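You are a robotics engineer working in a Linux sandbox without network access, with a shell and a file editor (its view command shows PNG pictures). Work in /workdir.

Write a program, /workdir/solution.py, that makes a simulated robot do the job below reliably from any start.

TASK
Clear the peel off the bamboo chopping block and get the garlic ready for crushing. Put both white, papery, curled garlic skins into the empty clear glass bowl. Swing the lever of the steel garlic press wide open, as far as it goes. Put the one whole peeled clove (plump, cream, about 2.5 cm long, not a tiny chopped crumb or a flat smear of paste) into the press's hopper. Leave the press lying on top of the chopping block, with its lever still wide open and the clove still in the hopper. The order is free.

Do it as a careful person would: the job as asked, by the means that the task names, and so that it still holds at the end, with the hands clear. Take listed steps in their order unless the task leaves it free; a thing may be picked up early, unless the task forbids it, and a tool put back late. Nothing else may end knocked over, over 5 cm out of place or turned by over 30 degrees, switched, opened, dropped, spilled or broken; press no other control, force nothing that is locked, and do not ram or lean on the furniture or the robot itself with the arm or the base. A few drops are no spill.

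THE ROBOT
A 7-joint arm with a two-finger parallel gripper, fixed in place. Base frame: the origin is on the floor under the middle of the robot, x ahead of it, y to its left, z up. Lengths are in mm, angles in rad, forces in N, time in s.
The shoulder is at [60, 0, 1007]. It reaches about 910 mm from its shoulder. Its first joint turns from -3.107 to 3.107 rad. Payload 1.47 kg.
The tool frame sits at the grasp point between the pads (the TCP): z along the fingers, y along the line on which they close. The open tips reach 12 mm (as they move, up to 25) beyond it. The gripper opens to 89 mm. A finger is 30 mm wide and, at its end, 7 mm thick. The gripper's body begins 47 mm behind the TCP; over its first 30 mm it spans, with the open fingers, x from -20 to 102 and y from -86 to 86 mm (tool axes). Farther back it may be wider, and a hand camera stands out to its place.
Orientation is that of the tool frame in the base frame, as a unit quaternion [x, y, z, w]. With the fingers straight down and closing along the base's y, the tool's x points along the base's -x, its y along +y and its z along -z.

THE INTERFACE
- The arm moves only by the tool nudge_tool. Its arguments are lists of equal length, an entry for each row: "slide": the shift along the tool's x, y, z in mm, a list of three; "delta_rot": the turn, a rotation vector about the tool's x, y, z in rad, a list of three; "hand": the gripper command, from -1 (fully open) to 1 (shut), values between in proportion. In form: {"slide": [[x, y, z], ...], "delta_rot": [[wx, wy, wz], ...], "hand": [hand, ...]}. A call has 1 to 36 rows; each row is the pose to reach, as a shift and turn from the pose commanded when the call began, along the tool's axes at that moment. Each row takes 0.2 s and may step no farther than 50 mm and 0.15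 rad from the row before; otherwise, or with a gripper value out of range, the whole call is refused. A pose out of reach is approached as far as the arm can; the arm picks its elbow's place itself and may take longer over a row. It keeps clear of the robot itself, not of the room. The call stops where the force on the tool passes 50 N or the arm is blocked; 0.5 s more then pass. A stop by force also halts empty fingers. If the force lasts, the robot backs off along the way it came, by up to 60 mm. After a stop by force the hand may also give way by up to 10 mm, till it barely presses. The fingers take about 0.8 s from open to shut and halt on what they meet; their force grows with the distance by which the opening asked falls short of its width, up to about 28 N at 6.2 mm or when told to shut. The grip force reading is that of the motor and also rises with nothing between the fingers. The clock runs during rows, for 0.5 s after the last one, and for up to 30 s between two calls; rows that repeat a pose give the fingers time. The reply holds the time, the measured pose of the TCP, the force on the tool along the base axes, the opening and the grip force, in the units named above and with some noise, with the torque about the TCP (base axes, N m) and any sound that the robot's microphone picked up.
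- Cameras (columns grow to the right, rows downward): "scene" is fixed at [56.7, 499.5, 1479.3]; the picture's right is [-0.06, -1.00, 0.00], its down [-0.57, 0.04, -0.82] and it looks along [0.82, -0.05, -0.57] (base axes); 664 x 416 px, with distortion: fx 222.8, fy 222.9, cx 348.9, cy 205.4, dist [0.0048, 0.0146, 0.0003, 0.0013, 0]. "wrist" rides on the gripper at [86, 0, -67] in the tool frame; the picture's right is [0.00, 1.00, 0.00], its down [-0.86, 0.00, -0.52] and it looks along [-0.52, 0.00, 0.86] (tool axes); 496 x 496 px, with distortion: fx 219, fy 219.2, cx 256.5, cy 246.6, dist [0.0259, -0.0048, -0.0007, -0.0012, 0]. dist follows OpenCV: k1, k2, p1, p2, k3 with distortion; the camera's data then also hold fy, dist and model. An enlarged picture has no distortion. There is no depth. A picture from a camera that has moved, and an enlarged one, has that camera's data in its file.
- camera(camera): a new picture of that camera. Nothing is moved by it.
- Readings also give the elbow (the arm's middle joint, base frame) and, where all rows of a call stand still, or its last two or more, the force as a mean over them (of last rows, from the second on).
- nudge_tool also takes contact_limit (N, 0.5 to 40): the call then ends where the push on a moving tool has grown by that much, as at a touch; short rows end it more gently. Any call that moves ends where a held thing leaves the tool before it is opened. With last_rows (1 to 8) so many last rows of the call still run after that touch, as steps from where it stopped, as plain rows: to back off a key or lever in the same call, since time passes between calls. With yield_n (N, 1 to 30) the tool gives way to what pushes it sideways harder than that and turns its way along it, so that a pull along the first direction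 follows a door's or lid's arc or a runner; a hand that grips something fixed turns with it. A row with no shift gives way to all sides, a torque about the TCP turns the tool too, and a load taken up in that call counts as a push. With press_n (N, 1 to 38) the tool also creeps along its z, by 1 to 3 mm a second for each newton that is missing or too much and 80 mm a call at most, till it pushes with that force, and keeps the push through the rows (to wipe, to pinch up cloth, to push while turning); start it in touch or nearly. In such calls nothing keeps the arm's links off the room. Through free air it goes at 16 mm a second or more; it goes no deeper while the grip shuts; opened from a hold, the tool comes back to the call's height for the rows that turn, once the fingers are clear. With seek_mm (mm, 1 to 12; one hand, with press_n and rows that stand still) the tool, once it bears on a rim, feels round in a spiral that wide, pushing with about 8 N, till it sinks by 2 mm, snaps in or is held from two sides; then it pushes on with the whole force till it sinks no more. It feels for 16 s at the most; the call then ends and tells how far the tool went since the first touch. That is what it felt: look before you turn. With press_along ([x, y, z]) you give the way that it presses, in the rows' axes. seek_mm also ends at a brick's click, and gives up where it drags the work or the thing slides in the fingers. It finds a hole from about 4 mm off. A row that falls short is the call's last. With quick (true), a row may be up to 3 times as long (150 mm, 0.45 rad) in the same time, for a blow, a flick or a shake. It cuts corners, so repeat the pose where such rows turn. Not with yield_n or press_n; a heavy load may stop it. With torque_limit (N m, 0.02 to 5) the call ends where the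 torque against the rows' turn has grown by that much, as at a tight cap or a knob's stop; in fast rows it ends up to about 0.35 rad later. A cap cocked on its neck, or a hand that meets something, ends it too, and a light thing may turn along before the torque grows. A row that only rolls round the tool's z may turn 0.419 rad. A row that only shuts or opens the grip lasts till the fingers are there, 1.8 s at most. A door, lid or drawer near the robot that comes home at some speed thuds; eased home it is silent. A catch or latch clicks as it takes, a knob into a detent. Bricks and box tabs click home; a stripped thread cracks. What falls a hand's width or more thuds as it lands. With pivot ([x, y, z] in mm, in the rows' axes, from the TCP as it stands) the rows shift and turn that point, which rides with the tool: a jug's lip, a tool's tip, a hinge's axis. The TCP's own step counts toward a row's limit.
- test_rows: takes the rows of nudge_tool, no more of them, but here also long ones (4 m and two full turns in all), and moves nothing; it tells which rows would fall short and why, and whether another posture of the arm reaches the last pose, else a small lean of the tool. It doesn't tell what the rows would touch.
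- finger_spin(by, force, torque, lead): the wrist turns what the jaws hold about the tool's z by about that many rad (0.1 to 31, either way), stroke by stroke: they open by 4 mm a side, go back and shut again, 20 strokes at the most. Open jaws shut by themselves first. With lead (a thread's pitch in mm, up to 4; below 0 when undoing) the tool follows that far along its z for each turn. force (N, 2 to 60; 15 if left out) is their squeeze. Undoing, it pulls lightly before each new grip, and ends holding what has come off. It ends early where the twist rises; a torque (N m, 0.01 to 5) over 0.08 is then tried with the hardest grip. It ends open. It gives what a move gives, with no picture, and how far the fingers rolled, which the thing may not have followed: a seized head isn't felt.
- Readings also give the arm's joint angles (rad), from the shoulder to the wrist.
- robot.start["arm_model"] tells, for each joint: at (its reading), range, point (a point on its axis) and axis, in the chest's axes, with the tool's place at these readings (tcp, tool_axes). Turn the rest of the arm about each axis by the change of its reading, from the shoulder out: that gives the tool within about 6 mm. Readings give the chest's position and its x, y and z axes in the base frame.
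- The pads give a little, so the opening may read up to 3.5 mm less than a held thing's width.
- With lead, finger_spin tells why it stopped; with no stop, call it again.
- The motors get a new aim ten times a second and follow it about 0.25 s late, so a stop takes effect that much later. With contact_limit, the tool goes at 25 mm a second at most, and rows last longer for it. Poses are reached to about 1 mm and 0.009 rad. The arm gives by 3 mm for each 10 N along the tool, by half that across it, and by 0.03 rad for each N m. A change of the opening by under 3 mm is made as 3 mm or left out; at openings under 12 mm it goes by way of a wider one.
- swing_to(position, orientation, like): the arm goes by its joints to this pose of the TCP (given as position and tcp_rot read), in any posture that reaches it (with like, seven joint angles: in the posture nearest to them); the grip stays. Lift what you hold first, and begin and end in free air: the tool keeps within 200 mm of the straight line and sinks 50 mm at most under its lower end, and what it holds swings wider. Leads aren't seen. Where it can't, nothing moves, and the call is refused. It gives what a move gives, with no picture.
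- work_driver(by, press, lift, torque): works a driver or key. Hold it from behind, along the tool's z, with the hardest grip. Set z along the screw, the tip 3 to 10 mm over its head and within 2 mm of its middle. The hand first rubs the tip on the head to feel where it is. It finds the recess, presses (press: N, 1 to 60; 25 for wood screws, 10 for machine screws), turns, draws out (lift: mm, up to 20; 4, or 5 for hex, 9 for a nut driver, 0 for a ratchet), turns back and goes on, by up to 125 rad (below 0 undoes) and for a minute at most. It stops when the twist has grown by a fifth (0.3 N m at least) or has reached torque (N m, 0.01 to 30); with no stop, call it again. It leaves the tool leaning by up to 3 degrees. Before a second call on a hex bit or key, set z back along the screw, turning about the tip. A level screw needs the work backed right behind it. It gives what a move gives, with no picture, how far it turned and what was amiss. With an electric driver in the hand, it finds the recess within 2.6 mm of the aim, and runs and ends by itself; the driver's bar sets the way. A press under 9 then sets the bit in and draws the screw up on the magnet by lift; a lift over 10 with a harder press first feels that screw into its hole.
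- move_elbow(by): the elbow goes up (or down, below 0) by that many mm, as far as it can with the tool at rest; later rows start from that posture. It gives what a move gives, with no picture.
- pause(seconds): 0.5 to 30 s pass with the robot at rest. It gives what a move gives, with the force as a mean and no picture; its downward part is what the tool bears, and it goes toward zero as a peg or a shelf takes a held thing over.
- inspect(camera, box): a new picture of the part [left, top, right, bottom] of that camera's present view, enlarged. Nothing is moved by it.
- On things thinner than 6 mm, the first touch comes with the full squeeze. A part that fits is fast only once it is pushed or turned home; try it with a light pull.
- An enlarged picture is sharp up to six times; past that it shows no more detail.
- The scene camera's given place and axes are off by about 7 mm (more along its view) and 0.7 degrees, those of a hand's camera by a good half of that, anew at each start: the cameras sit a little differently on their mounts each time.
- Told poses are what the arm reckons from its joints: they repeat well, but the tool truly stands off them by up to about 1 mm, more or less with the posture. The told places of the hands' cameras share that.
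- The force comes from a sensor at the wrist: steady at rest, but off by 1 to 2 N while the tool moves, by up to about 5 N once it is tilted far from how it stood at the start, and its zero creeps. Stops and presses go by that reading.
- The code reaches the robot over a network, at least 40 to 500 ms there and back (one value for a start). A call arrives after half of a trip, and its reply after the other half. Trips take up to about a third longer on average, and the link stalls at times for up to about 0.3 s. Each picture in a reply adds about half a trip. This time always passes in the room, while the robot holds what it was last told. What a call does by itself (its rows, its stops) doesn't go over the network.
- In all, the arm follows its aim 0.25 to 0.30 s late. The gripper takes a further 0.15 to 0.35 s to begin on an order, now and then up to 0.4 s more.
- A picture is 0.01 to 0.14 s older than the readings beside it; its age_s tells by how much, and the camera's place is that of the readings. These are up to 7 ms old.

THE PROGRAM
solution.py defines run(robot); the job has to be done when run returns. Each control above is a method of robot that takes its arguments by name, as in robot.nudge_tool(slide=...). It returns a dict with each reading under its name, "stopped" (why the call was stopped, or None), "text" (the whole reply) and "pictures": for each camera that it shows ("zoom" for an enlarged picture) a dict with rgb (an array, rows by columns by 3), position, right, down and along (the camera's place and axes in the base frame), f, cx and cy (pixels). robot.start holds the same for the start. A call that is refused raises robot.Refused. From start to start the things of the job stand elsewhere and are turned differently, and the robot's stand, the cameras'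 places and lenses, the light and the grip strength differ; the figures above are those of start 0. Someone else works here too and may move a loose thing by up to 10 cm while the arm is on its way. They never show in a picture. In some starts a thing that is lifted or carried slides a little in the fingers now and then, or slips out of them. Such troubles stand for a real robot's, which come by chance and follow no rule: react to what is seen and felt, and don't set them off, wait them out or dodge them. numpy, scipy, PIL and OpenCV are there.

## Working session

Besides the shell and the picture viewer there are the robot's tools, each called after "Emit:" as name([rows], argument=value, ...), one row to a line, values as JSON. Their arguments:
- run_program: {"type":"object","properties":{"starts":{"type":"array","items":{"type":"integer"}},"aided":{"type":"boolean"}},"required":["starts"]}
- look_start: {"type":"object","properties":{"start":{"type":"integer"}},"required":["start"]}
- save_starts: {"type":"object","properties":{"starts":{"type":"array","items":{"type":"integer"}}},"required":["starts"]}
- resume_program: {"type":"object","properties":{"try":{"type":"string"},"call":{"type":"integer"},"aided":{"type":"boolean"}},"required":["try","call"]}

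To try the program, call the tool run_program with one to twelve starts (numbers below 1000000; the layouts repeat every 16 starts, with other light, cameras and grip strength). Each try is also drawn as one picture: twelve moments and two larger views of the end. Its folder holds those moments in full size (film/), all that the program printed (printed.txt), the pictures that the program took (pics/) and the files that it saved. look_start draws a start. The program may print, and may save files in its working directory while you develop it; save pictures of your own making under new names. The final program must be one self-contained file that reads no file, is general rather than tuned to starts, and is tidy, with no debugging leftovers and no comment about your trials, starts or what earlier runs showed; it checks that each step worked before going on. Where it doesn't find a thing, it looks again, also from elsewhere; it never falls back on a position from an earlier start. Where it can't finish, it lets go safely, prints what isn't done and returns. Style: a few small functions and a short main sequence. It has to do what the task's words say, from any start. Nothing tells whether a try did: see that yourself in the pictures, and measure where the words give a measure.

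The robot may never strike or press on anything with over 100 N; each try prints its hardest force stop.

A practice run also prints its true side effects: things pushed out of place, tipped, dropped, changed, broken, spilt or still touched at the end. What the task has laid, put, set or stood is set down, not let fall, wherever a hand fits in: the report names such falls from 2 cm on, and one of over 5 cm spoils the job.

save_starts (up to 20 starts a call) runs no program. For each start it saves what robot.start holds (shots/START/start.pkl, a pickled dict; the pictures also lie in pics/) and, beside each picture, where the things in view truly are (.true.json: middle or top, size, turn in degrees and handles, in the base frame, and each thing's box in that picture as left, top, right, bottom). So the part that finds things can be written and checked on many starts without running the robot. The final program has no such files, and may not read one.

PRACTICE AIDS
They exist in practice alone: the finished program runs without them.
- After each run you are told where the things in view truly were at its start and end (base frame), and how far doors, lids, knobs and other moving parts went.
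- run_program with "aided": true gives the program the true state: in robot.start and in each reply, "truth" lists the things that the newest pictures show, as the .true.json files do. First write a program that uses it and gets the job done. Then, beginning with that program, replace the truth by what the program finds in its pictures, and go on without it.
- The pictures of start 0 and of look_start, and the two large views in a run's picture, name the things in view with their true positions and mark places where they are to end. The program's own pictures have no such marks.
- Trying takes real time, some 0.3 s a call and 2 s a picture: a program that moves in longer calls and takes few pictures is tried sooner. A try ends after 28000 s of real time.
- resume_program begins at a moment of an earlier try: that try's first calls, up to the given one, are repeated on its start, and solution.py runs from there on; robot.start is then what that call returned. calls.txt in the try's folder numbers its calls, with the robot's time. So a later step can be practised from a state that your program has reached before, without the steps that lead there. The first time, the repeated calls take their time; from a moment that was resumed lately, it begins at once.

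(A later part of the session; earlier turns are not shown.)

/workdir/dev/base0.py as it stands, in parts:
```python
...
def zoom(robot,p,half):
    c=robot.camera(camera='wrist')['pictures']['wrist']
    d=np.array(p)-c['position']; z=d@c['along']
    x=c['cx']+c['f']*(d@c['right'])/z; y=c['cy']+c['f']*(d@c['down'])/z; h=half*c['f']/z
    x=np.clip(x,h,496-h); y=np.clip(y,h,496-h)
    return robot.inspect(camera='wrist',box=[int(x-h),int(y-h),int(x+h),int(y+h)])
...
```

```bash
cd /workdir && sed -n 420,800p solution.py
```

```text
    @property
    def tcp(self):
        return np.array(self.state["position"], float)

    @property
    def axes(self):
        return Rotation.from_quat(self.state["tcp_rot"]).as_matrix()

    @property
    def pose(self):
        _, y, z = self.axes.T
        lean = z[:2] / np.sinc(np.arccos(np.clip(-z[2], -1, 1)) / np.pi)
        y = Rotation.from_rotvec([-lean[1], lean[0], 0]).apply(y)
        wound = self.easy_yaw(self.tcp) - self.state["joint angles"][6]
        return np.r_[self.tcp + TIP_LENGTH * z, wound + wrap(np.arctan2(-y[0], y[1]) - wound), lean]

    @property
    def holding(self):
        return self.state["gripper_force"] > 2.5 and self.state["opening"] > 4

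    def bearing(self, point):
        return np.arctan2(point[..., 1] - self.shoulder[1], point[..., 0] - self.shoulder[0])

    def easy_yaw(self, point, like=None, period=2 * np.pi):
        """The yaw in the middle of the wrist's range over a point, or the nearest to it that equals like."""
        middle = self.bearing(point) + np.pi
        return middle if like is None else middle + wrap(like - middle, period)

    def spare_reach(self, tips, along):
        wrist = tips - WRIST_BACK * along - self.shoulder
        axial = np.sum(wrist * along, -1)
        return ARM_REACH - np.hypot(axial, np.sqrt(np.sum(wrist ** 2, -1) - axial ** 2) - WRIST_SIDE)

    def in_reach(self, pose):
        """The pose, leant outward as far as it takes to reach it."""
        for lean in np.arange(0, 0.8, 0.02):
            leant = pose + np.r_[0, 0, 0, 0, lean * heading(self.bearing(pose))[:2]]
            if self.spare_reach(leant[:3], tool_axes(leant)[:, 2]) >= 0:
                break
        return leant

    def nudge(self, slides, turns, **limits):
        self.state = self.robot.nudge_tool(slide=np.array(slides).tolist(), delta_rot=np.array(turns).tolist(),
                                           hand=[float(1 - 2 * self.jaws / FULL_OPEN)] * len(slides), **limits)

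    def set_jaws(self, opening):
        self.jaws = opening
        self.nudge(np.zeros((3, 3)), np.zeros((3, 3)))

    def follow(self, poses, step=40.0, turn=0.13, **limits):
        """Moves through the poses; tells whether it came to their end."""
        path = [self.pose]
        for pose in map(self.in_reach, poses):
            way = pose - path[-1]
            count = np.ceil(max(np.linalg.norm(way[:3]) / step, (abs(way[3]) + np.hypot(*way[4:])) / turn, 1))
            path += list(np.linspace(path[-1], pose, int(count) + 1)[1:])
        for first in range(1, len(path), 36):
            rows, tcp, axes = path[first:first + 36], self.tcp, self.axes
            self.nudge([(row[:3] - TIP_LENGTH * tool_axes(row)[:, 2] - tcp) @ axes for row in rows],
                       [Rotation.from_matrix(axes.T @ tool_axes(row)).as_rotvec() for row in rows], **limits)
            miss = self.pose - rows[-1]
            if self.state["stopped"] or np.linalg.norm(miss[:3]) > 12 or np.linalg.norm(miss[3:]) > 0.08:
                return False
        return True

    def shift(self, by, **how):
        return self.follow([self.pose + np.r_[by, 0, 0, 0]], **how)

    def swing(self, pose):
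        """Goes by the joints, into a posture with the elbow up; where that is refused it stays."""
        axes = tool_axes(pose)
        like = [self.bearing(pose), 0.2, 0, 1.7, 0, 1.3, self.easy_yaw(pose) - pose[3]]
        with suppress(self.robot.Refused):
            self.state = self.robot.swing_to(position=(pose[:3] - TIP_LENGTH * axes[:, 2]).tolist(),
                                             orientation=Rotation.from_matrix(axes).as_quat().tolist(),
                                             like=np.clip(like, -3, 3).tolist())

    def rise(self):
        return self.pose[2] > self.safe_height - 10 or self.shift((self.safe_height - self.pose[2]) * UP)

    def travel(self, pose, jaws=None):
        """Goes to a pose by way of a height at which nothing is in the way, and sets the jaws up there."""
        expect(self.rise(), "the hand could not rise")
        above = self.in_reach(np.r_[pose[:2], max(pose[2], self.safe_height), pose[3:]])
        if not self.holding:
            self.swing(above)
            self.jaws = jaws or self.jaws
        expect(self.follow([above, pose]), "the hand did not get where it was going")

    def carry(self, tips, yaw=None, step=20, turn=0.1, **limits):
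        """Moves what is held; a small slide in the fingers only interrupts the move."""
        for _ in range(3):
            arrived = self.follow([pose_at(tips, self.pose[3] if yaw is None else yaw)], step, turn, **limits)
            expect(self.holding, "what was carried slipped out")
            if arrived:
                return
        raise Setback("the way is blocked")

    def lower(self, tips, slack, touch=2):
        """Feels its way down over the last slack mm; gives the height over tips at which it stopped."""
        yaw = self.pose[3]
        if self.follow([pose_at(tips + slack * UP, yaw)], step=10, contact_limit=touch + 1):
            self.follow([pose_at(tips - 5 * UP, yaw)], step=2, contact_limit=touch)
        return self.pose[2] - tips[2]

    def pinch(self, lift, force):
        """Rises by lift (below 0: bears down) and shuts the jaws bit by bit, no farther than the force takes."""
        self.shift(lift * UP)
        for opening in np.arange(self.jaws - 7, 6, -3.1):
            self.set_jaws(opening)
            expect(not self.state["stopped"], "the thing slid away between the fingers")
            if self.state["gripper_force"] > force:
                self.set_jaws(opening)
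                if self.state["gripper_force"] > force:
                    return
        raise Setback("nothing came between the fingers")

    def release(self):
        self.set_jaws(min(FULL_OPEN, self.state["opening"] + 15))

    def let_go(self):
        """Sets down whatever is held, and rises clear."""
        if self.holding:
            self.shift(-330 * UP, step=5, contact_limit=3)
        self.release()
        self.rise()

    def view(self, point=None, half=None):
        """A picture of the hand's camera, enlarged around a point if one is given."""
        if point is None:
            picture = self.robot.camera(camera="wrist")["pictures"]["wrist"]
        else:
            finder, size = self.finder, self.finder.rgb.shape[0]
            point = finder.tcp + finder.axes @ self.axes.T @ (point[:3] - self.tcp)
            depth = (point - finder.position) @ finder.frame[:, 2]
            half = np.clip(half * finder.lens[0, 0] / depth, size / 12, size / 2)
            middle = np.clip(finder.project(point), half, size - half)
            box = [int(edge) for edge in np.r_[middle - half, middle + half]]
            picture = self.robot.inspect(camera="wrist", box=box)["pictures"]["zoom"]
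        return View(picture, self.tcp, self.axes, self.state["opening"], self.mount)

    def put_camera(self, position, yaw, pitch, jaws=None):
        self.travel(pose_at(position - tool_axes(pose_at(position, yaw, pitch)) @ CAMERA_FROM_TIPS, yaw, pitch), jaws)

    def look_down(self, point, half, offset=VIEWPOINTS[0], facing=0.0):
        """Looks straight down from a little beside the point, which keeps the glare off it."""
        position = placed(offset, np.r_[point[:2], self.safe_height + 125, facing])
        position += max(0, 260 - apart(position, self.shoulder)) * heading(self.bearing(position))
        self.put_camera(position, facing + np.pi, -CAMERA_TILT)
        return self.view(point, half)

    def survey(self, shift):
        views = []
        for offset, yaw, pitch in SURVEY:
            self.put_camera(self.shoulder + offset + shift, yaw, pitch, FULL_OPEN)
            views.append(self.view())
        return views


# ---------------------------------------------------------------- what is where

class Kitchen:
    """The latest sightings, and the ways of looking again."""

    def __init__(self, arm):
        self.arm, self.bits, self.mishaps, self.doubted, self.grips = arm, [], [], [], []
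        self.bowl = self.press = self.lie = self.lever = None
        self.skins_in_bowl, self.loaded, self.bowl_shift = 0, False, np.zeros(2)
        self.find_block()
        for spot in self.quarters():
            self.look_for_bits(spot)
        self.find_bowl()

    def find_block(self):
        for shift in SURVEY_SHIFTS:
            self.views = self.arm.survey(shift)
            with suppress(*UNREADABLE):
                if self.see_block():
                    return
        raise Missing("the chopping block was not found")

    def see_block(self):
        self.arm.mount, heights = calibrate(self.views)
        for view in self.views:
            view.hide_hand()
        self.counter = counter_height(heights)
        top = np.r_[WORK_MIDDLE, self.counter + BLOCK_HEIGHT]
        guess, = sweep(self.views, BLOCK, top, WORK_HALF, 1, np.arange(-np.pi / 2, np.pi / 2, 0.035), 4.0)
        found = settle(self.views, BLOCK, guess)
        self.block, self.arm.safe_height = found.place, top[2] + 220
        face = placed(grid(np.zeros(3), BLOCK_HALF - (55, 25), 4), self.block)
        tones = [view.sample(view.tones, face)[view.sample(view.free, face) > 0] for view in self.views]
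        self.wood = np.median(np.concatenate(tones), 0)
        return found.score > 0.25

    def inside_block(self, points):
        return np.min(BLOCK_HALF - np.abs(relative(points, self.block)[..., :2]), -1)

    def on_ground(self, point):
        return np.r_[point[:2], self.block[2] if self.inside_block(point[:3]) > 0 else self.counter]

    def spots(self, model, middle, known):
        """Where to look for a thing: at the known spots, then wherever older and newer surveys suggest it."""
        yield from known
        for shift in [None] + SURVEY_SHIFTS:
            if shift is not None:
                self.views = self.arm.survey(shift)
            for level in (self.counter, self.block[2]):
                guesses = sweep(self.views, model, np.r_[WORK_MIDDLE, level], WORK_HALF)
                fits = sorted((settle(self.views, model, guess) for guess in guesses), key=lambda fit: -fit.score)
                yield from (placed(middle, fit.place) for fit in fits if self.on_ground(fit.place)[2] == level)

    def see_bowl(self, view, spot):
        """Tells whether the view shows a see-through bowl near the spot, and notes its place."""
        guess, = sweep([view], BOWL, self.on_ground(spot), 120, 1, [0.0])
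        found = settle([view], BOWL, guess)
        rings = (placed(BOWL[0][..., :3] * (size, size, 1), found.place) for size in (0.65, 1.25))
        within, around = (np.median(view.sample(view.tones, ring)[..., 0]) for ring in rings)
        seen = found.score > 0.55 and abs(within - around) < 0.4
        if seen:
            self.bowl = found.place * [1, 1, 1, 0]
        return seen

    def find_bowl(self):
        for spot in self.spots(BOWL, np.zeros(3), [] if self.bowl is None else [self.bowl[:3]]):
            if self.see_bowl(self.arm.look_down(spot + BOWL_HEIGHT * UP, 130), spot):
                return
        raise Missing("the bowl was not found")

    def track_bowl(self):
        """Finds the bowl again, if it can from where the hand is."""
        if not self.see_bowl(self.arm.view(), self.bowl):
            self.find_bowl()

    def count_skins_in_bowl(self):
        """Goes by the area that is paler than the floor around it; glints are too narrow to count."""
        self.find_bowl()
        floor = self.bowl[:3] + BOWL_FLOOR * UP
        view, points = self.arm.view(floor, 70), grid(floor + 7 * UP, 60, 0.5)
        grey = cv2.cvtColor(view.sample(view.rgb, points), cv2.COLOR_RGB2GRAY)
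        pale = np.uint8(grey > 1.12 * cv2.medianBlur(grey, 101))
        area = cv2.morphologyEx(pale, cv2.MORPH_OPEN, disc(8))[apart(points, floor) < 45].sum() / 4
        self.skins_in_bowl = int(area > 180) + int(area > 520)

    def fit_press(self, view, spot, lies):
        """The fits near a spot for those ways of lying that the ground there allows."""
        fits = []
        for lie, level in product(lies, (self.counter, self.block[2])):
            if lie.pitch and level > self.counter:
                continue
            for guess in sweep([view], lie.model, np.r_[spot[:2], level], 150):
                front, middle, end = (self.on_ground(placed([along, 0, 0], guess))[2] for along in (10, 80, 170))
                if (front - end) * lie.pitch > 0 if lie.pitch else max(front, end) <= middle == level:
                    fits.append(SimpleNamespace(lie=lie, **vars(settle([view], lie.model, guess))))
        return fits

    def find_press(self):
        middle = np.array([50.0, 0, 0])
        known = [] if self.press is None else [placed(middle, self.press)] + self.mishaps[:1]
        for spot in self.spots(SHUT_PRESS, middle, known):
            for _ in range(2):
                view = self.arm.look_down(self.on_ground(spot) + 30 * UP, 180, (-90, 0, 0), self.arm.bearing(spot))
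                fits = self.fit_press(view, spot, UPRIGHT)
                if not any(fit.score > (0.52 if fit.lie.shut else 0.62) for fit in fits):
                    fits += self.fit_press(view, spot, FALLEN)
                found = max(fits, key=lambda fit: fit.score + 0.06 * abs(fit.lie.side), default=None)
                if found is None or found.score < 0.25:
                    break
                if apart(placed(middle, found.place), spot) < 30 and found.score > 0.42:
                    return self.read_press(view, found)
                spot = placed(middle, found.place)
        raise Missing("the press was not found")

    def read_press(self, view, found):
        self.press, self.lie, self.lever, self.loaded = found.place, found.lie, 0.0, False
        if not self.lie.shut:
            angles = np.radians(np.arange(40, 151, 2))
            self.lever = max(angles, key=lambda angle: agreement([view], [lever_wire(angle)], found.place[None]))
            inside = placed(grid(HOPPER - 14 * UP, (13, 11), 0.5), self.press)
            close = self.arm.view(placed(HOPPER, self.press), 60)
            self.loaded = np.mean(close.sample(close.tones, inside)[..., 1] - self.wood[1] > -0.16) > 0.15

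    def found_anew(self, place):
        """Whether the last thing that a close look missed was then found at the same place again."""
        return any(apart(place, earlier) < 3 for earlier in self.doubted)

    def still_there(self, model, place, around, least=0.55):
        """Whether a thing, seen from just over one of its points, is in its place."""
        if self.found_anew(place):
            return True
        found = settle([self.arm.view(placed(around, place), 110)], model, place)
        there = found.score > least and apart(placed(around, found.place), placed(around, place)) < 6
        self.doubted = [] if there else [place]
        return there

    def expect_press(self, around):
        expect(self.still_there(self.lie.model, self.press, around, 0.35 if self.lie.shut else 0.55),
               "the press is no longer where it was")

    def solids(self):
        """Points on the bowl, the press's body and its lever, as separate convex shapes."""
        shapes = []
        if self.bowl is not None:
            rim = BOWL[0][:, 0, :3]
            shapes.append(placed(np.concatenate([rim, rim * [0.9, 0.9, 0.5], rim * [0.5, 0.5, 0]]), self.bowl))
        if self.press is not None:
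            body = np.concatenate(OPEN_PRESS)[:, 0, :3]
            shapes += [placed(np.concatenate([body, body * [1, 1, 0]]), self.press),
                       placed(lever_wire(self.lever)[:, 0, :3], self.press)]
        return shapes

    def bits_in(self, view, spot, half):
        """The bits around a spot, each on the level that its line of sight meets first."""
        bits = []
        for level in (self.counter, self.block[2]):
            for bit in find_bits(view, np.r_[spot[:2], level], half, self.wood):
                sight = bit.place[:3] - view.position
                bit.seen_at = bit.place[:3] + sight * (self.block[2] - level) / sight[2]
                bit.on_block = self.inside_block(bit.seen_at) > 0
                within = np.abs(bit.place[:2] - spot[:2]).max() < half - 20 and bit.size[0] < 70
                if within and bit.on_block == (level > self.counter) and apart(bit.place, self.arm.shoulder) > 220:
                    bits.append(bit)
        return [bit for bit in bits if not any(apart(bit.seen_at, other.seen_at) < 14 and other.kind == bit.kind
                                               and other.score > bit.score for other in bits)]

    def note_bits(self, view, spot, half):
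        """Replaces what is known of the bits around a spot by what the view shows; faint scraps are kept in mind."""
        for shape in self.solids():
            view.hide(shape)
        fresh = self.bits_in(view, spot, half)
        kept = [b for b in self.bits if b.kind == "scrap" or np.abs(b.place[:2] - spot[:2]).max() > half - 28]
        self.bits = fresh + [bit for bit in kept if all(apart(bit.place, other.place) > 14 for other in fresh)]

    def look_for_bits(self, spot, half=140, offset=VIEWPOINTS[0]):
        self.note_bits(self.arm.look_down(self.on_ground(spot), half, offset), spot, half)

    def quarters(self):
        return list(placed(np.r_[BLOCK_HALF / 2, 0] * [(-1, -1, 0), (1, -1, 0), (1, 1, 0), (-1, 1, 0)], self.block))

    def note_mishap(self):
        """Remembers where the hand is, if it is down where something may have been lost."""
        spot = self.arm.pose[:3]
        if spot[2] < self.block[2] + 100:
            self.mishaps = [spot] + [other for other in self.mishaps if apart(other, spot) > 60]

    def known(self, kind, on_block=True):
        """The bits of a kind, the likeliest first."""
        return sorted((b for b in self.bits if b.kind == kind and b.on_block == on_block), key=lambda b: b.misfit)

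    def search(self, kind):
        """Bits of a kind; with none known, it looks where things went wrong, all over the block and at scraps."""
        for offset in VIEWPOINTS:
            for spot in self.mishaps[:4] + self.quarters():
                if not self.known(kind):
                    self.look_for_bits(spot, offset=offset)
            for scrap in self.known("scrap")[:2]:
                if not self.known(kind):
                    self.look_for_bits(scrap.place, 70, offset)
            found = self.known(kind) or self.known(kind, on_block=False)
            if found:
                return found
        raise Missing(f"no {kind} was found")

    def same_bit(self, bit, within):
        near = [other for other in self.bits if other.kind == bit.kind and apart(other.place, bit.place) < within]
        return min(near, key=lambda other: apart(other.place, bit.place), default=None)

    def find_again(self, bit):
        for offset in VIEWPOINTS:
            self.look_for_bits(bit.place, 90, offset)
            if self.same_bit(bit, 70):
                return self.same_bit(bit, 70)
        raise Setback(f"the {bit.kind} is gone")

    def look_closer(self, bit):
        """The bit as it is seen from just over it."""
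        if self.found_anew(bit.place):
            return bit
        self.note_bits(self.arm.view(bit.place, 60), bit.place, 55)
        found = self.same_bit(bit, 6)
        self.doubted = [] if found else [bit.place]
```

```bash
cd /workdir && sed -n 800,1130p solution.py
```

```text
        self.doubted = [] if found else [bit.place]
        expect(found, f"the {bit.kind} is no longer where it was")
        return found

    def obstacles(self, bit, kinds=("skin", "clove", "scrap")):
        """Points on the solid things and on the other bits of the given kinds."""
        others = [bit_outline(b) for b in self.bits if b is not bit and b.kind in kinds and b.score > 3]
        return np.concatenate(self.solids() + [placed(BLOCK[0][:, 0, :3], self.block)] + others)


# ---------------------------------------------------------------- picking up bits

def hand_clearance(pose, opening, points):
    """How far the points stay outside the hand."""
    ahead, across, down = ((points - pose[:3]) @ tool_axes(pose)).T
    gaps = [np.abs(across) - opening / 2 - np.interp(-down, [0, 46, 60, 70], [7, 19, 38, 70]),
            ahead - np.interp(-down, [60, 70], [15, 102]), -ahead - np.interp(-down, [60, 90], [15, 55])]
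    return np.min(np.max(gaps, 0)[down < -2], initial=99)


def best_grip(kitchen, bit, yaw):
    """A grip clear of the bit's neighbours; if it can be, across its middle, near the yaw and not yet tried."""
    tall, all_around, grips = kitchen.obstacles(bit, ("skin", "clove")), kitchen.obstacles(bit), []
    for twist in np.arange(-np.pi, np.pi, np.pi / 18):
        opening, turned = PINCH_OPEN + 15 * np.sin(twist) ** 2, kitchen.arm.easy_yaw(bit.place, bit.place[3] + twist)
        for along in opening * np.array(GRIP_OFFSETS[bit.kind]):
            pose = pose_at(bit.place[:3] + along * heading(turned), turned)
            clearance, leeway = (hand_clearance(pose, opening, points) for points in (tall, all_around))
            repeats = sum(apart(pose, g.pose) < 3 and abs(wrap(turned - g.pose[3], np.pi)) < 0.1 for g in kitchen.grips)
            cost = (12 * abs(wrap(twist, np.pi)) + 0.4 * abs(along) + abs(pose[3] - yaw) + 2 * repeats
                    - np.clip(leeway, 0, 5) - 4 * min(clearance, 0))
            grips.append(SimpleNamespace(pose=pose, along=along, opening=opening, clearance=clearance, cost=cost))
    return min(grips, key=lambda grip: grip.cost)


def straddle(kitchen, bit, yaw):
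    """Sets the finger tips on the ground on both sides of a bit."""
    arm, bit = kitchen.arm, kitchen.find_again(bit)
    grip = best_grip(kitchen, bit, yaw)
    arm.travel(raised(grip.pose, 45), grip.opening)
    bit = kitchen.look_closer(bit)
    grip = best_grip(kitchen, bit, grip.pose[3])
    expect(grip.clearance > -4, f"there is no room for the fingers around the {bit.kind}")
    kitchen.grips.append(grip)
    arm.jaws = grip.opening
    arm.follow([raised(grip.pose, 45), raised(grip.pose, 30)], step=15)
    expect(arm.lower(grip.pose[:3], 12) < 5, f"the fingers landed on something beside the {bit.kind}")
    kitchen.bits = [other for other in kitchen.bits if other is not bit]


def rake_closer(kitchen):
    """Draws the straddled bit in with the outer finger, to where the hand can take it upright."""
    arm, points = kitchen.arm, kitchen.obstacles(None)
    inward = arm.bearing(arm.pose) + np.pi
    inward += wrap(arm.pose[3] + np.pi / 2 - inward, np.pi)
    ends = [pose_at(arm.pose[:3] + 55 * heading(inward + side), arm.pose[3]) for side in (0, -0.3, 0.3, -0.6, 0.6)]
    room = [min(hand_clearance(end, arm.jaws, points), kitchen.inside_block(end[:3]) - 15, 5) for end in ends]
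    arm.follow([ends[np.argmax(room)]], step=4, contact_limit=10)
    arm.shift(3 * heading(inward + np.pi))
    kitchen.look_for_bits(arm.pose, 90)


def pick_up(kitchen, bit, yaw, lift, force):
    """Tells whether the bit is in the fingers; one too far out for a level grip is only drawn closer."""
    straddle(kitchen, bit, yaw)
    if abs(kitchen.arm.axes[2, 1]) > 0.03 and kitchen.inside_block(kitchen.arm.pose[:3]) > 0:
        rake_closer(kitchen)
    else:
        kitchen.arm.pinch(lift, force)
    return kitchen.arm.holding


# ---------------------------------------------------------------- the bowl and the skins

def slide_bowl(kitchen, by):
    """Takes the bowl by the near side of its rim and slides it over the counter."""
    arm, outward = kitchen.arm, kitchen.arm.bearing(kitchen.bowl)
    rim = kitchen.bowl[:3] - (BOWL_RADIUS - 2) * heading(outward) + BOWL_HEIGHT * UP
    arm.travel(pose_at(rim + 30 * UP, outward + np.pi / 2), 30)
    expect(arm.shift(-46 * UP, step=10, contact_limit=3), "the fingers landed on the bowl")
    arm.set_jaws(0)
    start = arm.pose
    arm.shift(np.r_[by, 0], step=5, contact_limit=10)
    kitchen.bowl_shift += (arm.pose - start)[:2]
    arm.release()
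    kitchen.find_bowl()


def make_room(kitchen, point):
    """Slides the bowl away from a point, unless a new look shows that it has been moved already."""
    before = kitchen.bowl
    kitchen.find_bowl()
    if apart(before, kitchen.bowl) < 10:
        slide_bowl(kitchen, (before[:2] - point[:2]) * 42 / apart(before, point))


def return_bowl(kitchen):
    """Slides the bowl back if it was slid aside; tells whether it stood in its place already."""
    if np.linalg.norm(kitchen.bowl_shift) < 10:
        return True
    kitchen.find_bowl()
    slide_bowl(kitchen, -kitchen.bowl_shift)
    return False


def lay_in_bowl(kitchen):
    arm = kitchen.arm
    for _ in range(4):
        height, yaw = max(kitchen.bowl[2] + BOWL_HEIGHT + 10, kitchen.block[2] + 30), arm.easy_yaw(kitchen.bowl)
        spot = kitchen.bowl[:3] + BOWL_FLOOR * UP + (13 if kitchen.skins_in_bowl else -13) * heading(yaw)
        arm.carry(np.r_[arm.pose[:2], height], step=10)
        arm.carry(np.r_[spot[:2], height], yaw, step=25)
        if not kitchen.still_there(BOWL, kitchen.bowl, BOWL_HEIGHT * UP):
            kitchen.track_bowl()
        elif arm.lower(spot, 25) < 22:
            arm.shift(UP)
            return arm.release()
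    raise Setback("the skin did not get down to the bowl's floor")


def clear_skins(kitchen):
    """Takes one more step with the skins; tells whether both were in the bowl already."""
    arm = kitchen.arm
    kitchen.count_skins_in_bowl()
    skins = kitchen.known("skin") if kitchen.skins_in_bowl == 2 else kitchen.search("skin")
    if not skins:
        return True
    skin = min(skins[:2], key=lambda bit: best_grip(kitchen, bit, arm.easy_yaw(bit.place)).cost)
    if not skin.on_block and apart(skin.place, kitchen.bowl) < BOWL_RADIUS + 32:
        make_room(kitchen, skin.place)
    elif pick_up(kitchen, skin, arm.easy_yaw(skin.place), lift=-2, force=8):
        lay_in_bowl(kitchen)
    return False


# ---------------------------------------------------------------- the press

def lever_grip(places, angle):
    """The finger tips and the way of the fingers that hold the lever at an angle."""
    ahead = heading(places[..., 3])
    tips = placed(HINGE, places) + LEVER_GRIP * (np.cos(angle + 0.035) * ahead + np.sin(angle + 0.035) * UP)
    return tips, np.sin(angle - LEVER_SLANT) * ahead - np.cos(angle - LEVER_SLANT) * UP


def room_to_open(kitchen, clove, places):
    """By how much each need of opening and loading the press is met at these places."""
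    arm = kitchen.arm
    hinge, end, overhang, behind, beyond = (placed([s, 0, 0], places) for s in (0, PRESS_LENGTH, -140, -200, 300))
    crosswise = np.abs(wrap(places[..., 3] - arm.bearing(places) - np.pi / 2, np.pi))
    return np.array([kitchen.inside_block(hinge) - 40, kitchen.inside_block(end) - 40,
                     off_line(clove, hinge, end) - 55, off_line(clove, hinge, overhang) - 110,
                     off_line(kitchen.bowl, behind, beyond) - BOWL_RADIUS - 40, 150 * (np.pi / 4 - crosswise),
                     arm.spare_reach(*lever_grip(places, 0)) - 8, arm.spare_reach(*lever_grip(places, WIDE_OPEN)) - 8])


def room_to_roll(kitchen, clove, places):
    """The same for rolling it upright, with the hand lying low between it and the robot."""
    hinge, end, tips, palm = (placed([s, kitchen.lie.side * y, 0], places)
                              for s, y in ((0, -15), (PRESS_LENGTH, -15), (ROLL_GRIP, 0), (ROLL_GRIP, 140)))
    far, near = (apart(point, kitchen.arm.shoulder) for point in (tips, palm))
    return np.array([kitchen.inside_block(hinge) - 50, kitchen.inside_block(end) - 50, kitchen.inside_block(palm),
                     off_line(clove, hinge, end) - 65, off_line(clove, tips, palm) - 65,
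                     off_line(kitchen.bowl, tips, palm) - BOWL_RADIUS - 110, far - near - 90, far - 490, 600 - far])


def best_place(kitchen, room):
    spots = placed(grid(np.zeros(3), BLOCK_HALF - 35, 10).reshape(-1, 3), kitchen.block)
    places = np.concatenate([np.c_[spots, np.full(len(spots), turn)] for turn in np.arange(0, 2 * np.pi, 0.087)])
    end = placed([PRESS_LENGTH, 0, 0], places)
    scraps = [off_line(bit.place, places, end) - bit.size[0] / 2 - 22 for bit in kitchen.bits]
    crowding = np.exp(-room(places) / 12).sum(0) + np.exp(-np.min(scraps, 0, initial=99) / 12)
    return places[crowding.argmin()]


def move_press(kitchen, goal):
    """Carries the press and lays it level; an open one is held from the side away from its lever."""
    arm, press, lie = kitchen.arm, kitchen.press, kitchen.lie
    turn, level_grip = wrap(goal[3] - press[3]), shut_lie(lie.side, 0).grip
    yaw = arm.easy_yaw((press + goal) / 2, press[3] + np.pi + turn / 2, np.pi if lie.shut else 2 * np.pi) - turn / 2
    grip = np.r_[placed(lie.grip, press), yaw, -lie.pitch * heading(press[3])[:2]]
    if hand_clearance(grip, 52, placed(BOWL[0][:, 0, :3], kitchen.bowl)) < -8:
        return make_room(kitchen, grip)
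    arm.travel(backed(grip, 70), 52)
    kitchen.expect_press(lie.grip + 23 * UP)
    arm.follow([backed(grip, 45)], step=15)
    if not arm.follow([grip], step=10, contact_limit=5):
        expect(arm.pose[2] < grip[2] + 14, "the fingers landed on the press")
        arm.shift(3 * UP)
        level_grip = level_grip + (arm.pose[2] - grip[2]) * UP
    arm.set_jaws(0)
    expect(29 < arm.state["opening"] < 40, "the press is not between the fingers")
    height = max(kitchen.bowl[2] + BOWL_HEIGHT + 20, goal[2] + 25) + level_grip[2]
    target = placed(level_grip, goal)
    arm.carry(np.r_[grip[:2], height], step=15)
    arm.carry(np.r_[target[:2], height], yaw + turn, turn=0.08)
    arm.lower(target, 10, touch=4)
    kitchen.press = goal
    arm.release()


def roll_upright(kitchen):
    """Takes a press on its side by the lever, and rolls it about its lower edge to past its balance."""
    arm, press, side = kitchen.arm, kitchen.press, kitchen.lie.side
    yaw, lean = arm.easy_yaw(press, press[3], np.pi), heading(press[3] - side * np.pi / 2)[:2]
    tips = [ROLL_GRIP, -40 * side, 8]
    arc = [np.r_[placed(Rotation.from_euler("x", -side * angle).apply(tips), press), yaw, angle * lean]
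           for angle in np.linspace(0, np.radians(70), 15)]
    arm.travel(raised(arc[0], 70), 22)
    kitchen.expect_press((ROLL_GRIP, -40 * side, 20))
    expect(arm.follow(arc[:1], step=10, contact_limit=4), "the fingers landed on the press")
    arm.set_jaws(0)
    expect(arm.holding, "the lever is not between the fingers")
    arm.follow(arc[1:])
    arm.set_jaws(22)
    arm.shift(-40 * arm.axes[:, 2], step=4)
    arm.follow([raised(arc[0], 130)])


def swing_lever(kitchen):
    arm, press = kitchen.arm, kitchen.press
    yaw = arm.easy_yaw(press, press[3])
    arc = [pose_at(lever_grip(press, angle)[0], yaw, angle - LEVER_SLANT)
           for angle in np.linspace(kitchen.lever, WIDE_OPEN + 0.017, 29)]
    arm.travel(backed(arc[0], 75), 45)
    if kitchen.lie.shut:
        kitchen.expect_press((LEVER_GRIP, 0, 40))
    if arm.follow(arc[:1], step=8, contact_limit=5):
        arm.set_jaws(0)
        if 15 < arm.state["opening"] < 25:
            arm.follow(arc[1:])
    arm.set_jaws(45)
    arm.shift(-75 * arm.axes[:, 2])


def load_clove(kitchen, clove):
    """Brings the clove in from the handle's side, away from the raised lever, and lets it go on the hopper's rim."""
    arm = kitchen.arm
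    if not pick_up(kitchen, clove, arm.easy_yaw(kitchen.press, kitchen.press[3] + np.pi), lift=2, force=6):
        return
    height = kitchen.block[2] + HOPPER[2] + 10
    arm.carry(np.r_[arm.pose[:2], height], step=10)
    along, across, _ = relative(arm.pose[:3], kitchen.press)
    arm.carry(placed([max(along, 45), across, HOPPER[2] + 10], kitchen.press), step=15)
    for _ in range(3):
        yaw = arm.easy_yaw(kitchen.press, kitchen.press[3] + np.pi)
        arm.carry(placed([45, np.copysign(50, across), HOPPER[2] + 10], kitchen.press), yaw, step=15)
        press = kitchen.press
        if kitchen.still_there(OPEN_PRESS, press, HOPPER):
            rim = HOPPER + (1 - kitchen.grips[-1].along, 0, 0)
            arm.carry(placed(rim + (8, 0, 10), press), step=10, contact_limit=4)
            arm.carry(placed(rim + 8 * UP, press), step=10, contact_limit=4)
            arm.lower(placed(rim, press), 6)
            arm.shift(1.5 * UP)
            arm.release()
            kitchen.note_mishap()
            return arm.shift(15 * heading(press[3]) + 40 * UP, step=15)
        kitchen.find_press()
        arm.travel(pose_at(placed([45, np.copysign(50, across), HOPPER[2] + 10], kitchen.press), yaw))
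    raise Setback("the press does not stay in sight")


def press_on_block(kitchen):
    ends = [[-5, 0, 0], [PRESS_LENGTH, 0, 0]]
    return (kitchen.press is not None and kitchen.press[2] > kitchen.counter
            and kitchen.inside_block(placed(ends, kitchen.press)).min() > 10)


def lever_open(kitchen):
    return kitchen.lever is not None and kitchen.lever > WIDE_OPEN - 0.1


def ready_press(kitchen):
    """Takes one more step with the press; tells whether it lay open and loaded on the block already."""
    kitchen.find_press()
    if press_on_block(kitchen) and lever_open(kitchen) and kitchen.loaded:
        return True
    clove = None if kitchen.loaded else kitchen.search("clove")[0]
    room = partial(room_to_roll if kitchen.lie.side else room_to_open, kitchen, clove.place if clove else kitchen.bowl)
    goal = best_place(kitchen, room)
    if not press_on_block(kitchen):
        move_press(kitchen, goal)
    elif lever_open(kitchen) and (best_grip(kitchen, clove, np.pi).clearance > 0 or apart(goal, kitchen.press) < 10):
        load_clove(kitchen, clove)
    elif lever_open(kitchen) or room(kitchen.press).min() < min(room(goal).min(), 0) - 15:
        move_press(kitchen, goal)
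    elif kitchen.lie.side:
        roll_upright(kitchen)
    else:
        swing_lever(kitchen)
    return False


# ---------------------------------------------------------------- the job

def achieve(kitchen, step):
    """Repeats a step until a new look shows its goal met; tells whether it came to that."""
    for _ in range(TRIES):
        try:
            if step(kitchen):
                return True
        except (Setback, kitchen.arm.robot.Refused, *UNREADABLE) as setback:
            print(f"Setback: {setback}.")
            kitchen.note_mishap()
            kitchen.arm.let_go()
            if isinstance(setback, Missing):
                break
    return False


def report(kitchen):
    goals = {"both skins in the bowl": kitchen.skins_in_bowl == 2, "the press on the block": press_on_block(kitchen),
             "the lever wide open": lever_open(kitchen), "the clove in the hopper": kitchen.loaded}
    missing = [goal for goal, met in goals.items() if not met]
    print("Not done: " + ", ".join(missing) + "." if missing else "Done: " + ", ".join(goals) + ".")


def run(robot):
    arm = Arm(robot)
    try:
        kitchen = Kitchen(arm)
    except (Setback, robot.Refused, *UNREADABLE) as setback:
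        print(f"Nothing is done: {setback}.")
        return arm.let_go()
    unfinished = [step for step in (clear_skins, ready_press) if not achieve(kitchen, step)]
    for step in unfinished + [return_bowl]:
        achieve(kitchen, step)
    report(kitchen)
```

View /workdir/runs/043_start3010/film.png

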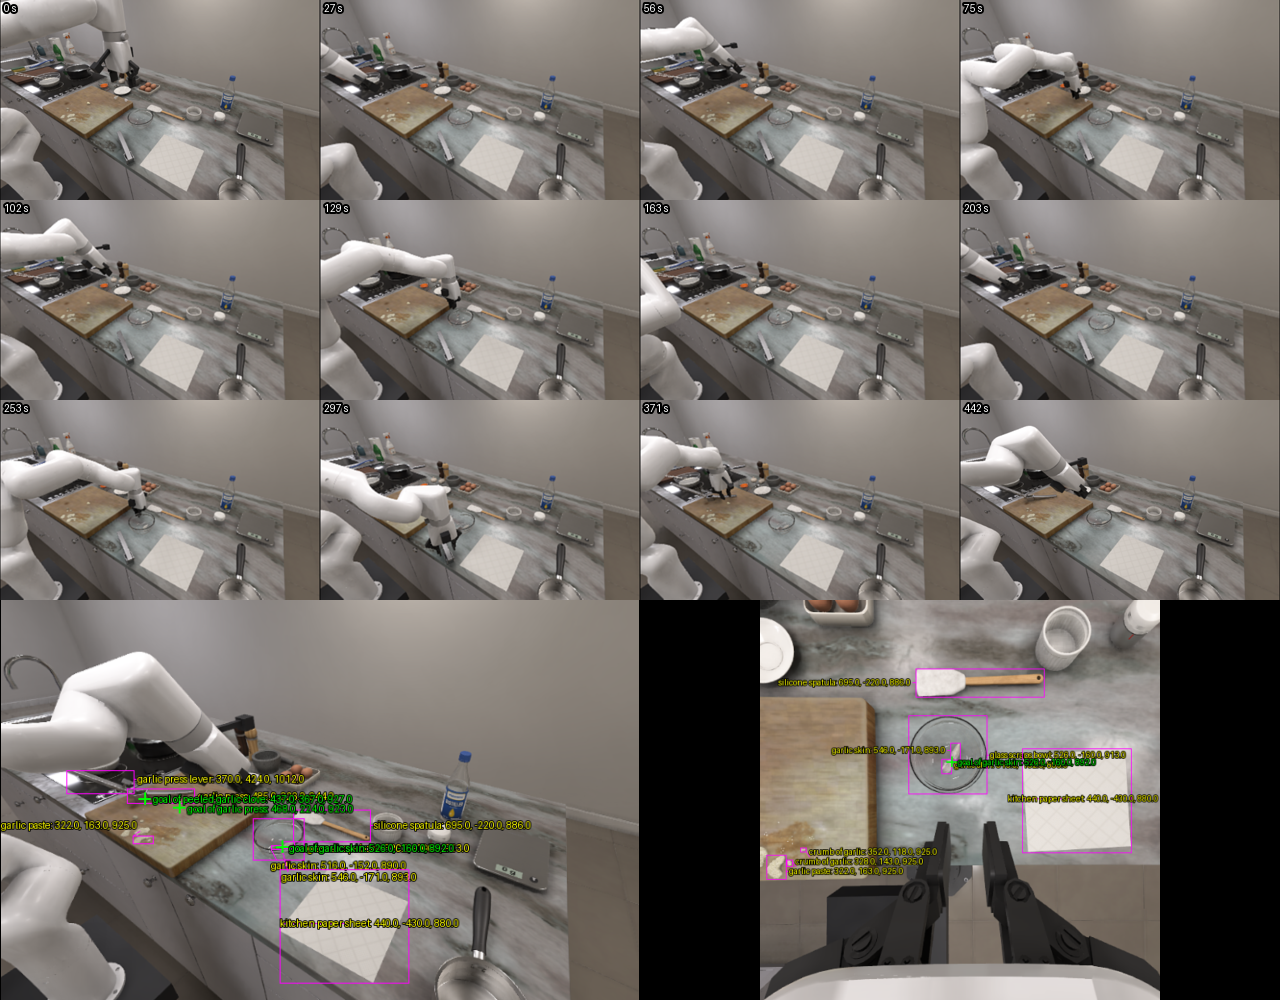

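```bash
cd /workdir && ls runs/043_start3010/pics/*.png | tail -12; ls runs/043_start3012/pics/*.png | tail -40 | tr '\n' ' '; echo; grep -n "" runs/043_start3012/calls.txt | grep -i -E "inspect|camera" | head -60; sed -n 1,60p dev/lab.py
```

```text
runs/043_start3010/pics/209_zoom.png
runs/043_start3010/pics/223_zoom.png
runs/043_start3010/pics/227_zoom.png
runs/043_start3010/pics/237_zoom.png
runs/043_start3010/pics/238_zoom.png
runs/043_start3010/pics/241_zoom.png
runs/043_start3010/pics/245_zoom.png
runs/043_start3010/pics/260_zoom.png
runs/043_start3010/pics/271_zoom.png
runs/043_start3010/pics/272_zoom.png
runs/043_start3010/pics/276_zoom.png
runs/043_start3010/pics/287_zoom.png
runs/043_start3012/pics/000_scene.png runs/043_start3012/pics/000_wrist.png runs/043_start3012/pics/004_wrist.png runs/043_start3012/pics/007_wrist.png runs/043_start3012/pics/011_wrist.png runs/043_start3012/pics/015_wrist.png runs/043_start3012/pics/019_zoom.png runs/043_start3012/pics/022_zoom.png runs/043_start3012/pics/026_zoom.png runs/043_start3012/pics/030_zoom.png runs/043_start3012/pics/034_zoom.png runs/043_start3012/pics/037_zoom.png runs/043_start3012/pics/038_zoom.png runs/043_start3012/pics/042_zoom.png runs/043_start3012/pics/046_zoom.png runs/043_start3012/pics/064_zoom.png runs/043_start3012/pics/074_zoom.png runs/043_start3012/pics/075_zoom.png runs/043_start3012/pics/079_zoom.png runs/043_start3012/pics/083_zoom.png runs/043_start3012/pics/096_zoom.png runs/043_start3012/pics/106_zoom.png runs/043_start3012/pics/107_zoom.png runs/043_start3012/pics/111_zoom.png runs/043_start3012/pics/115_zoom.png runs/043_start3012/pics/129_zoom.png runs/043_start3012/pics/133_zoom.png runs/043_start3012/pics/143_zoom.png runs/043_start3012/pics/144_zoom.png runs/043_start3012/pics/148_zoom.png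 runs/043_start3012/pics/151_zoom.png runs/043_start3012/pics/167_zoom.png runs/043_start3012/pics/179_zoom.png runs/043_start3012/pics/180_zoom.png 
3:3 5.9 s camera
6:6 10.1 s camera
9:9 13.6 s camera
12:12 20.0 s camera
15:15 26.4 s inspect
18:18 30.1 s inspect
21:21 35.3 s inspect
24:24 38.7 s inspect
27:27 47.1 s inspect
30:30 49.5 s inspect
31:31 49.9 s inspect
34:34 53.3 s inspect
37:37 57.5 s inspect
51:51 79.8 s inspect
59:59 94.7 s inspect
60:60 95.0 s inspect
63:63 98.8 s inspect
66:66 103.5 s inspect
77:77 121.5 s inspect
85:85 135.9 s inspect
86:86 136.3 s inspect
88:88 144.4 s inspect
91:91 152.2 s inspect
103:103 177.1 s inspect
106:106 186.4 s inspect
115:115 208.0 s inspect
116:116 222.6 s inspect
119:119 225.8 s inspect
122:122 230.4 s inspect
136:136 250.6 s inspect
147:147 266.2 s inspect
148:148 280.9 s inspect
import sys,glob,pickle
exec(open('/workdir/dev/main.py').read())
np.set_printoptions(precision=2,suppress=True,linewidth=190)
def load(run):
    S=pickle.load(open(run+'/shots.pkl','rb'))
    for s in S:
        st=s['state']; s['mk']=lambda s=s,st=st:View(s['pic'],np.array(st['position']),Rotation.from_quat(st['tcp_rot']).as_matrix(),st['opening'],s['mount'])
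    return S
def T(s,n): return [t for t in s['truth'] if t['name']==n]
def true_press(s):
    l,t=T(s,'garlic press lever'),T(s,'garlic press')
    if l and t: return np.r_[l[0]['pivot'][:2],l[0]['pivot'][2]-36,np.radians(t[0]['yaw'])],l[0]['now']
    return None,None
def bgr(v,k=1): return cv2.resize(v.rgb[...,::-1],None,fx=k,fy=k,interpolation=cv2.INTER_CUBIC).copy()
def draw(im,v,strokes,place,col=(0,0,255),k=1):
    for a,b in ((v.project(placed(strokes,place))+0.5)*k-0.5)[strokes[:,0,3]>0]: cv2.line(im,tuple((a*16).astype(int)),tuple((b*16).astype(int)),col,1,cv2.LINE_AA,4)
def montage(ims,cols,name='tmp/m.png',size=None):
    ims=[cv2.resize(i,(size,size),interpolation=cv2.INTER_AREA) if size else i for i in ims]
    while len(ims)%cols: ims.append(np.zeros_like(ims[0]))
    cv2.imwrite(name,np.vstack([np.hstack(ims[i:i+cols]) for i in range(0,len(ims),cols)]))
def heat(x,top): return cv2.applyColorMap(np.clip(x/top*255,0,255).astype(np.uint8),cv2.COLORMAP_TURBO)
def true_lie(s):
    t,l=T(s,'garlic press')[0],T(s,'garlic press lever')[0]; h=np.radians(t['yaw']); piv=np.array(l['pivot'])
    side=0 if t['tilt']<45 else int(-np.sign(l['axis'][2]))
    pitch=0.042 if side else np.radians(t['tilt'])*np.sign(piv[2]-l['handles'][0][2]+0.1)
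    turn=Rotation.from_euler("xy", [side * np.pi / 2, pitch]).as_matrix()
    place=np.r_[piv-placed(turn@HINGE,[0,0,0,h]),h]; place[2]=s['kitchen']['counter'] if t['foot_top_z'][0]<905 else s['kitchen']['block'][2]
    return side,pitch,place
```

```bash
cd /workdir && cat runs/043_start3008/printed.txt; cut -c1-220 runs/043_start3008/calls.txt | sed -n 40,130p
```

```text
Setback: the thing slid away between the fingers.
Done: both skins in the bowl, the press on the block, the lever wide open, the clove in the hopper.
40 60.4 s nudge_tool
41 61.2 s nudge_tool
42 62.7 s nudge_tool
43 64.2 s nudge_tool
44 66.0 s nudge_tool
45 67.2 s nudge_tool
46 69.0 s nudge_tool
47 70.0 s nudge_tool
48 71.6 s nudge_tool
49 73.8 s nudge_tool
50 75.9 s swing_to
51 77.0 s nudge_tool
52 77.1 s inspect
53 77.4 s inspect
54 80.0 s swing_to
55 81.8 s nudge_tool
56 82.0 s inspect
57 85.4 s swing_to
58 87.4 s nudge_tool
59 87.5 s inspect
60 88.8 s nudge_tool
61 90.2 s nudge_tool
62 92.6 s nudge_tool
63 96.1 s nudge_tool
64 96.9 s nudge_tool
65 98.9 s nudge_tool
66 102.0 s swing_to
67 103.0 s nudge_tool
68 103.2 s inspect
69 105.5 s swing_to
70 106.6 s nudge_tool
71 106.7 s inspect
72 107.0 s inspect
73 109.2 s swing_to
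74 110.2 s nudge_tool
75 110.3 s inspect
76 112.7 s swing_to
77 114.5 s nudge_tool
78 114.6 s inspect
79 116.0 s nudge_tool
80 117.2 s nudge_tool
81 119.9 s nudge_tool
82 120.8 s nudge_tool
83 122.4 s nudge_tool
84 123.7 s nudge_tool
85 124.9 s nudge_tool
86 126.6 s nudge_tool
87 127.8 s nudge_tool
88 129.4 s nudge_tool
89 132.5 s nudge_tool
90 132.6 s inspect
91 135.2 s nudge_tool
92 139.0 s nudge_tool
93 139.8 s nudge_tool
94 141.5 s nudge_tool
95 143.7 s nudge_tool
96 145.8 s swing_to
97 146.9 s nudge_tool
98 147.0 s inspect
99 147.3 s inspect
100 149.5 s swing_to
101 150.6 s nudge_tool
102 150.7 s inspect
103 152.1 s swing_to
104 153.2 s nudge_tool
105 153.3 s inspect
106 155.7 s swing_to
107 157.6 s nudge_tool
108 157.7 s inspect
109 159.0 s nudge_tool
110 160.3 s nudge_tool
111 163.0 s nudge_tool
112 163.8 s nudge_tool
113 165.3 s nudge_tool
114 167.3 s nudge_tool
115 168.5 s nudge_tool
116 170.7 s nudge_tool
117 172.9 s nudge_tool
118 174.6 s nudge_tool
119 175.8 s nudge_tool
120 177.4 s nudge_tool
121 181.3 s nudge_tool
122 181.4 s inspect
123 184.0 s nudge_tool
124 187.1 s nudge_tool
125 188.0 s nudge_tool
126 189.6 s nudge_tool
127 191.8 s nudge_tool
128 193.9 s swing_to
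129 195.0 s nudge_tool
130 195.2 s inspect
```

```bash
cd /workdir && cat > tmp/v1.py <<'E'
import cv2,numpy as np
fs=['runs/043_start3010/pics/271_zoom.png','runs/043_start3010/pics/272_zoom.png','runs/043_start3012/pics/107_zoom.png','runs/043_start3012/pics/180_zoom.png',
'runs/043_start3008/pics/%s']
import glob
g=sorted(glob.glob('runs/043_start3008/pics/*zoom.png'))
print([x[-12:-9] for x in g])
ims=[cv2.resize(cv2.imread(f),(400,400),interpolation=cv2.INTER_AREA) for f in fs[:4]]
ims+=[cv2.resize(cv2.imread(f),(400,400),interpolation=cv2.INTER_AREA) for f in g[12:16]]
cv2.imwrite('tmp/m.png',np.vstack([np.hstack(ims[:4]),np.hstack(ims[4:])]))
E
python3 tmp/v1.py
```

```text
['018', '022', '025', '029', '033', '036', '037', '041', '045', '064', '065', '068', '072', '083', '087', '088', '091', '095', '109', '119', '120', '123', '127', '130', '147', '156', '157', '161', '164', '178', '182', '192', '193', '197', '200', '215', '227', '228']
```

View /workdir/tmp/m.png

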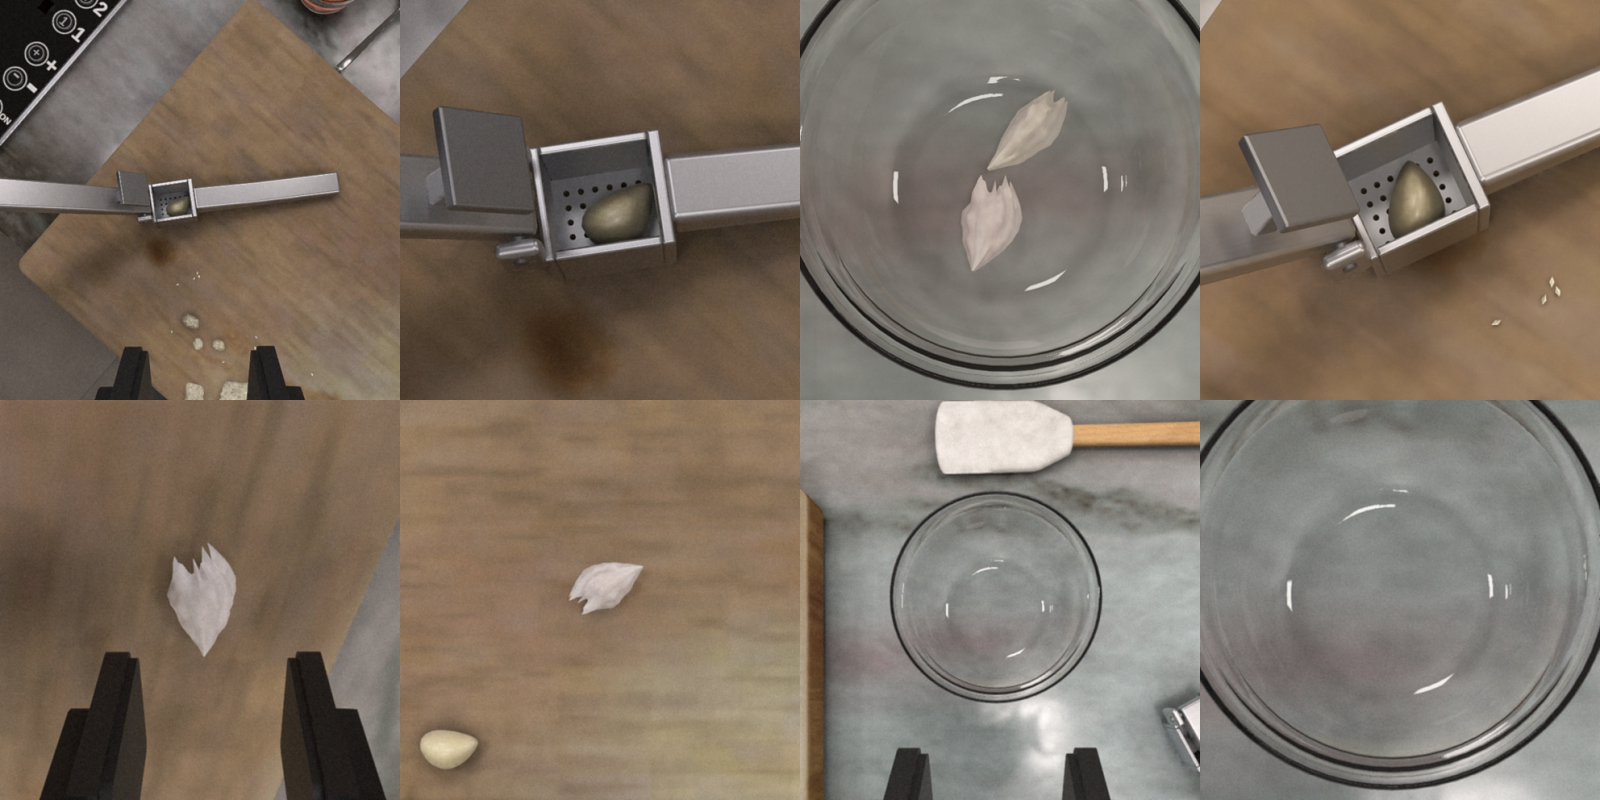

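```bash
cd /workdir && cut -c1-220 runs/043_start3008/calls.txt | sed -n 130,200p | tr '\n' ';'; echo; cat build.sh; cat > tmp/v1.py <<'E'
import cv2,numpy as np,glob
g=sorted(glob.glob('runs/043_start3008/pics/*zoom.png'))
ims=[]
for f in g[16:]:
    i=cv2.resize(cv2.imread(f),(260,260),interpolation=cv2.INTER_AREA); cv2.putText(i,f[-12:-9],(5,20),0,0.7,(0,0,255),2); ims.append(i)
while len(ims)%6: ims.append(ims[0]*0)
cv2.imwrite('tmp/m.png',np.vstack([np.hstack(ims[i:i+6]) for i in range(0,len(ims),6)]))
E
python3 tmp/v1.py
```

```text
130 195.2 s inspect;131 195.4 s inspect;132 202.0 s swing_to;133 203.9 s nudge_tool;134 204.0 s inspect;135 210.3 s swing_to;136 212.1 s nudge_tool;137 212.3 s inspect;138 213.5 s nudge_tool;139 216.0 s nudge_tool;140 217.8 s nudge_tool;141 219.7 s nudge_tool;142 225.3 s nudge_tool;143 227.2 s nudge_tool;144 229.5 s nudge_tool;145 231.1 s nudge_tool;146 233.1 s nudge_tool;147 236.0 s swing_to;148 237.1 s nudge_tool;149 237.2 s inspect;150 244.1 s swing_to;151 245.8 s nudge_tool;152 245.9 s inspect;153 249.8 s nudge_tool;154 251.6 s nudge_tool;155 258.0 s nudge_tool;156 259.7 s nudge_tool;157 260.8 s nudge_tool;158 262.0 s nudge_tool;159 264.5 s swing_to;160 265.6 s nudge_tool;161 265.7 s inspect;162 280.4 s inspect;163 282.3 s swing_to;164 283.3 s nudge_tool;165 283.4 s inspect;166 286.6 s swing_to;167 289.3 s nudge_tool;168 289.4 s inspect;169 291.5 s nudge_tool;170 292.8 s nudge_tool;171 295.4 s nudge_tool;172 296.2 s nudge_tool;173 297.9 s nudge_tool;174 299.1 s nudge_tool;175 300.4 s nudge_tool;176 301.6 s nudge_tool;177 303.3 s nudge_tool;178 304.5 s nudge_tool;179 306.0 s nudge_tool;180 306.9 s nudge_tool;181 309.3 s nudge_tool;182 309.4 s inspect;183 312.3 s nudge_tool;184 313.3 s nudge_tool;185 314.1 s nudge_tool;186 315.9 s nudge_tool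;187 316.8 s nudge_tool;188 318.4 s nudge_tool;189 319.7 s nudge_tool;190 321.1 s nudge_tool;191 323.5 s swing_to;192 324.6 s nudge_tool;193 324.7 s inspect;194 328.9 s inspect;
#!/bin/sh
cd /workdir; cat dev/main.py dev/debug.py $1 > solution.py; python3 -c "exec(open('solution.py').read())"
```

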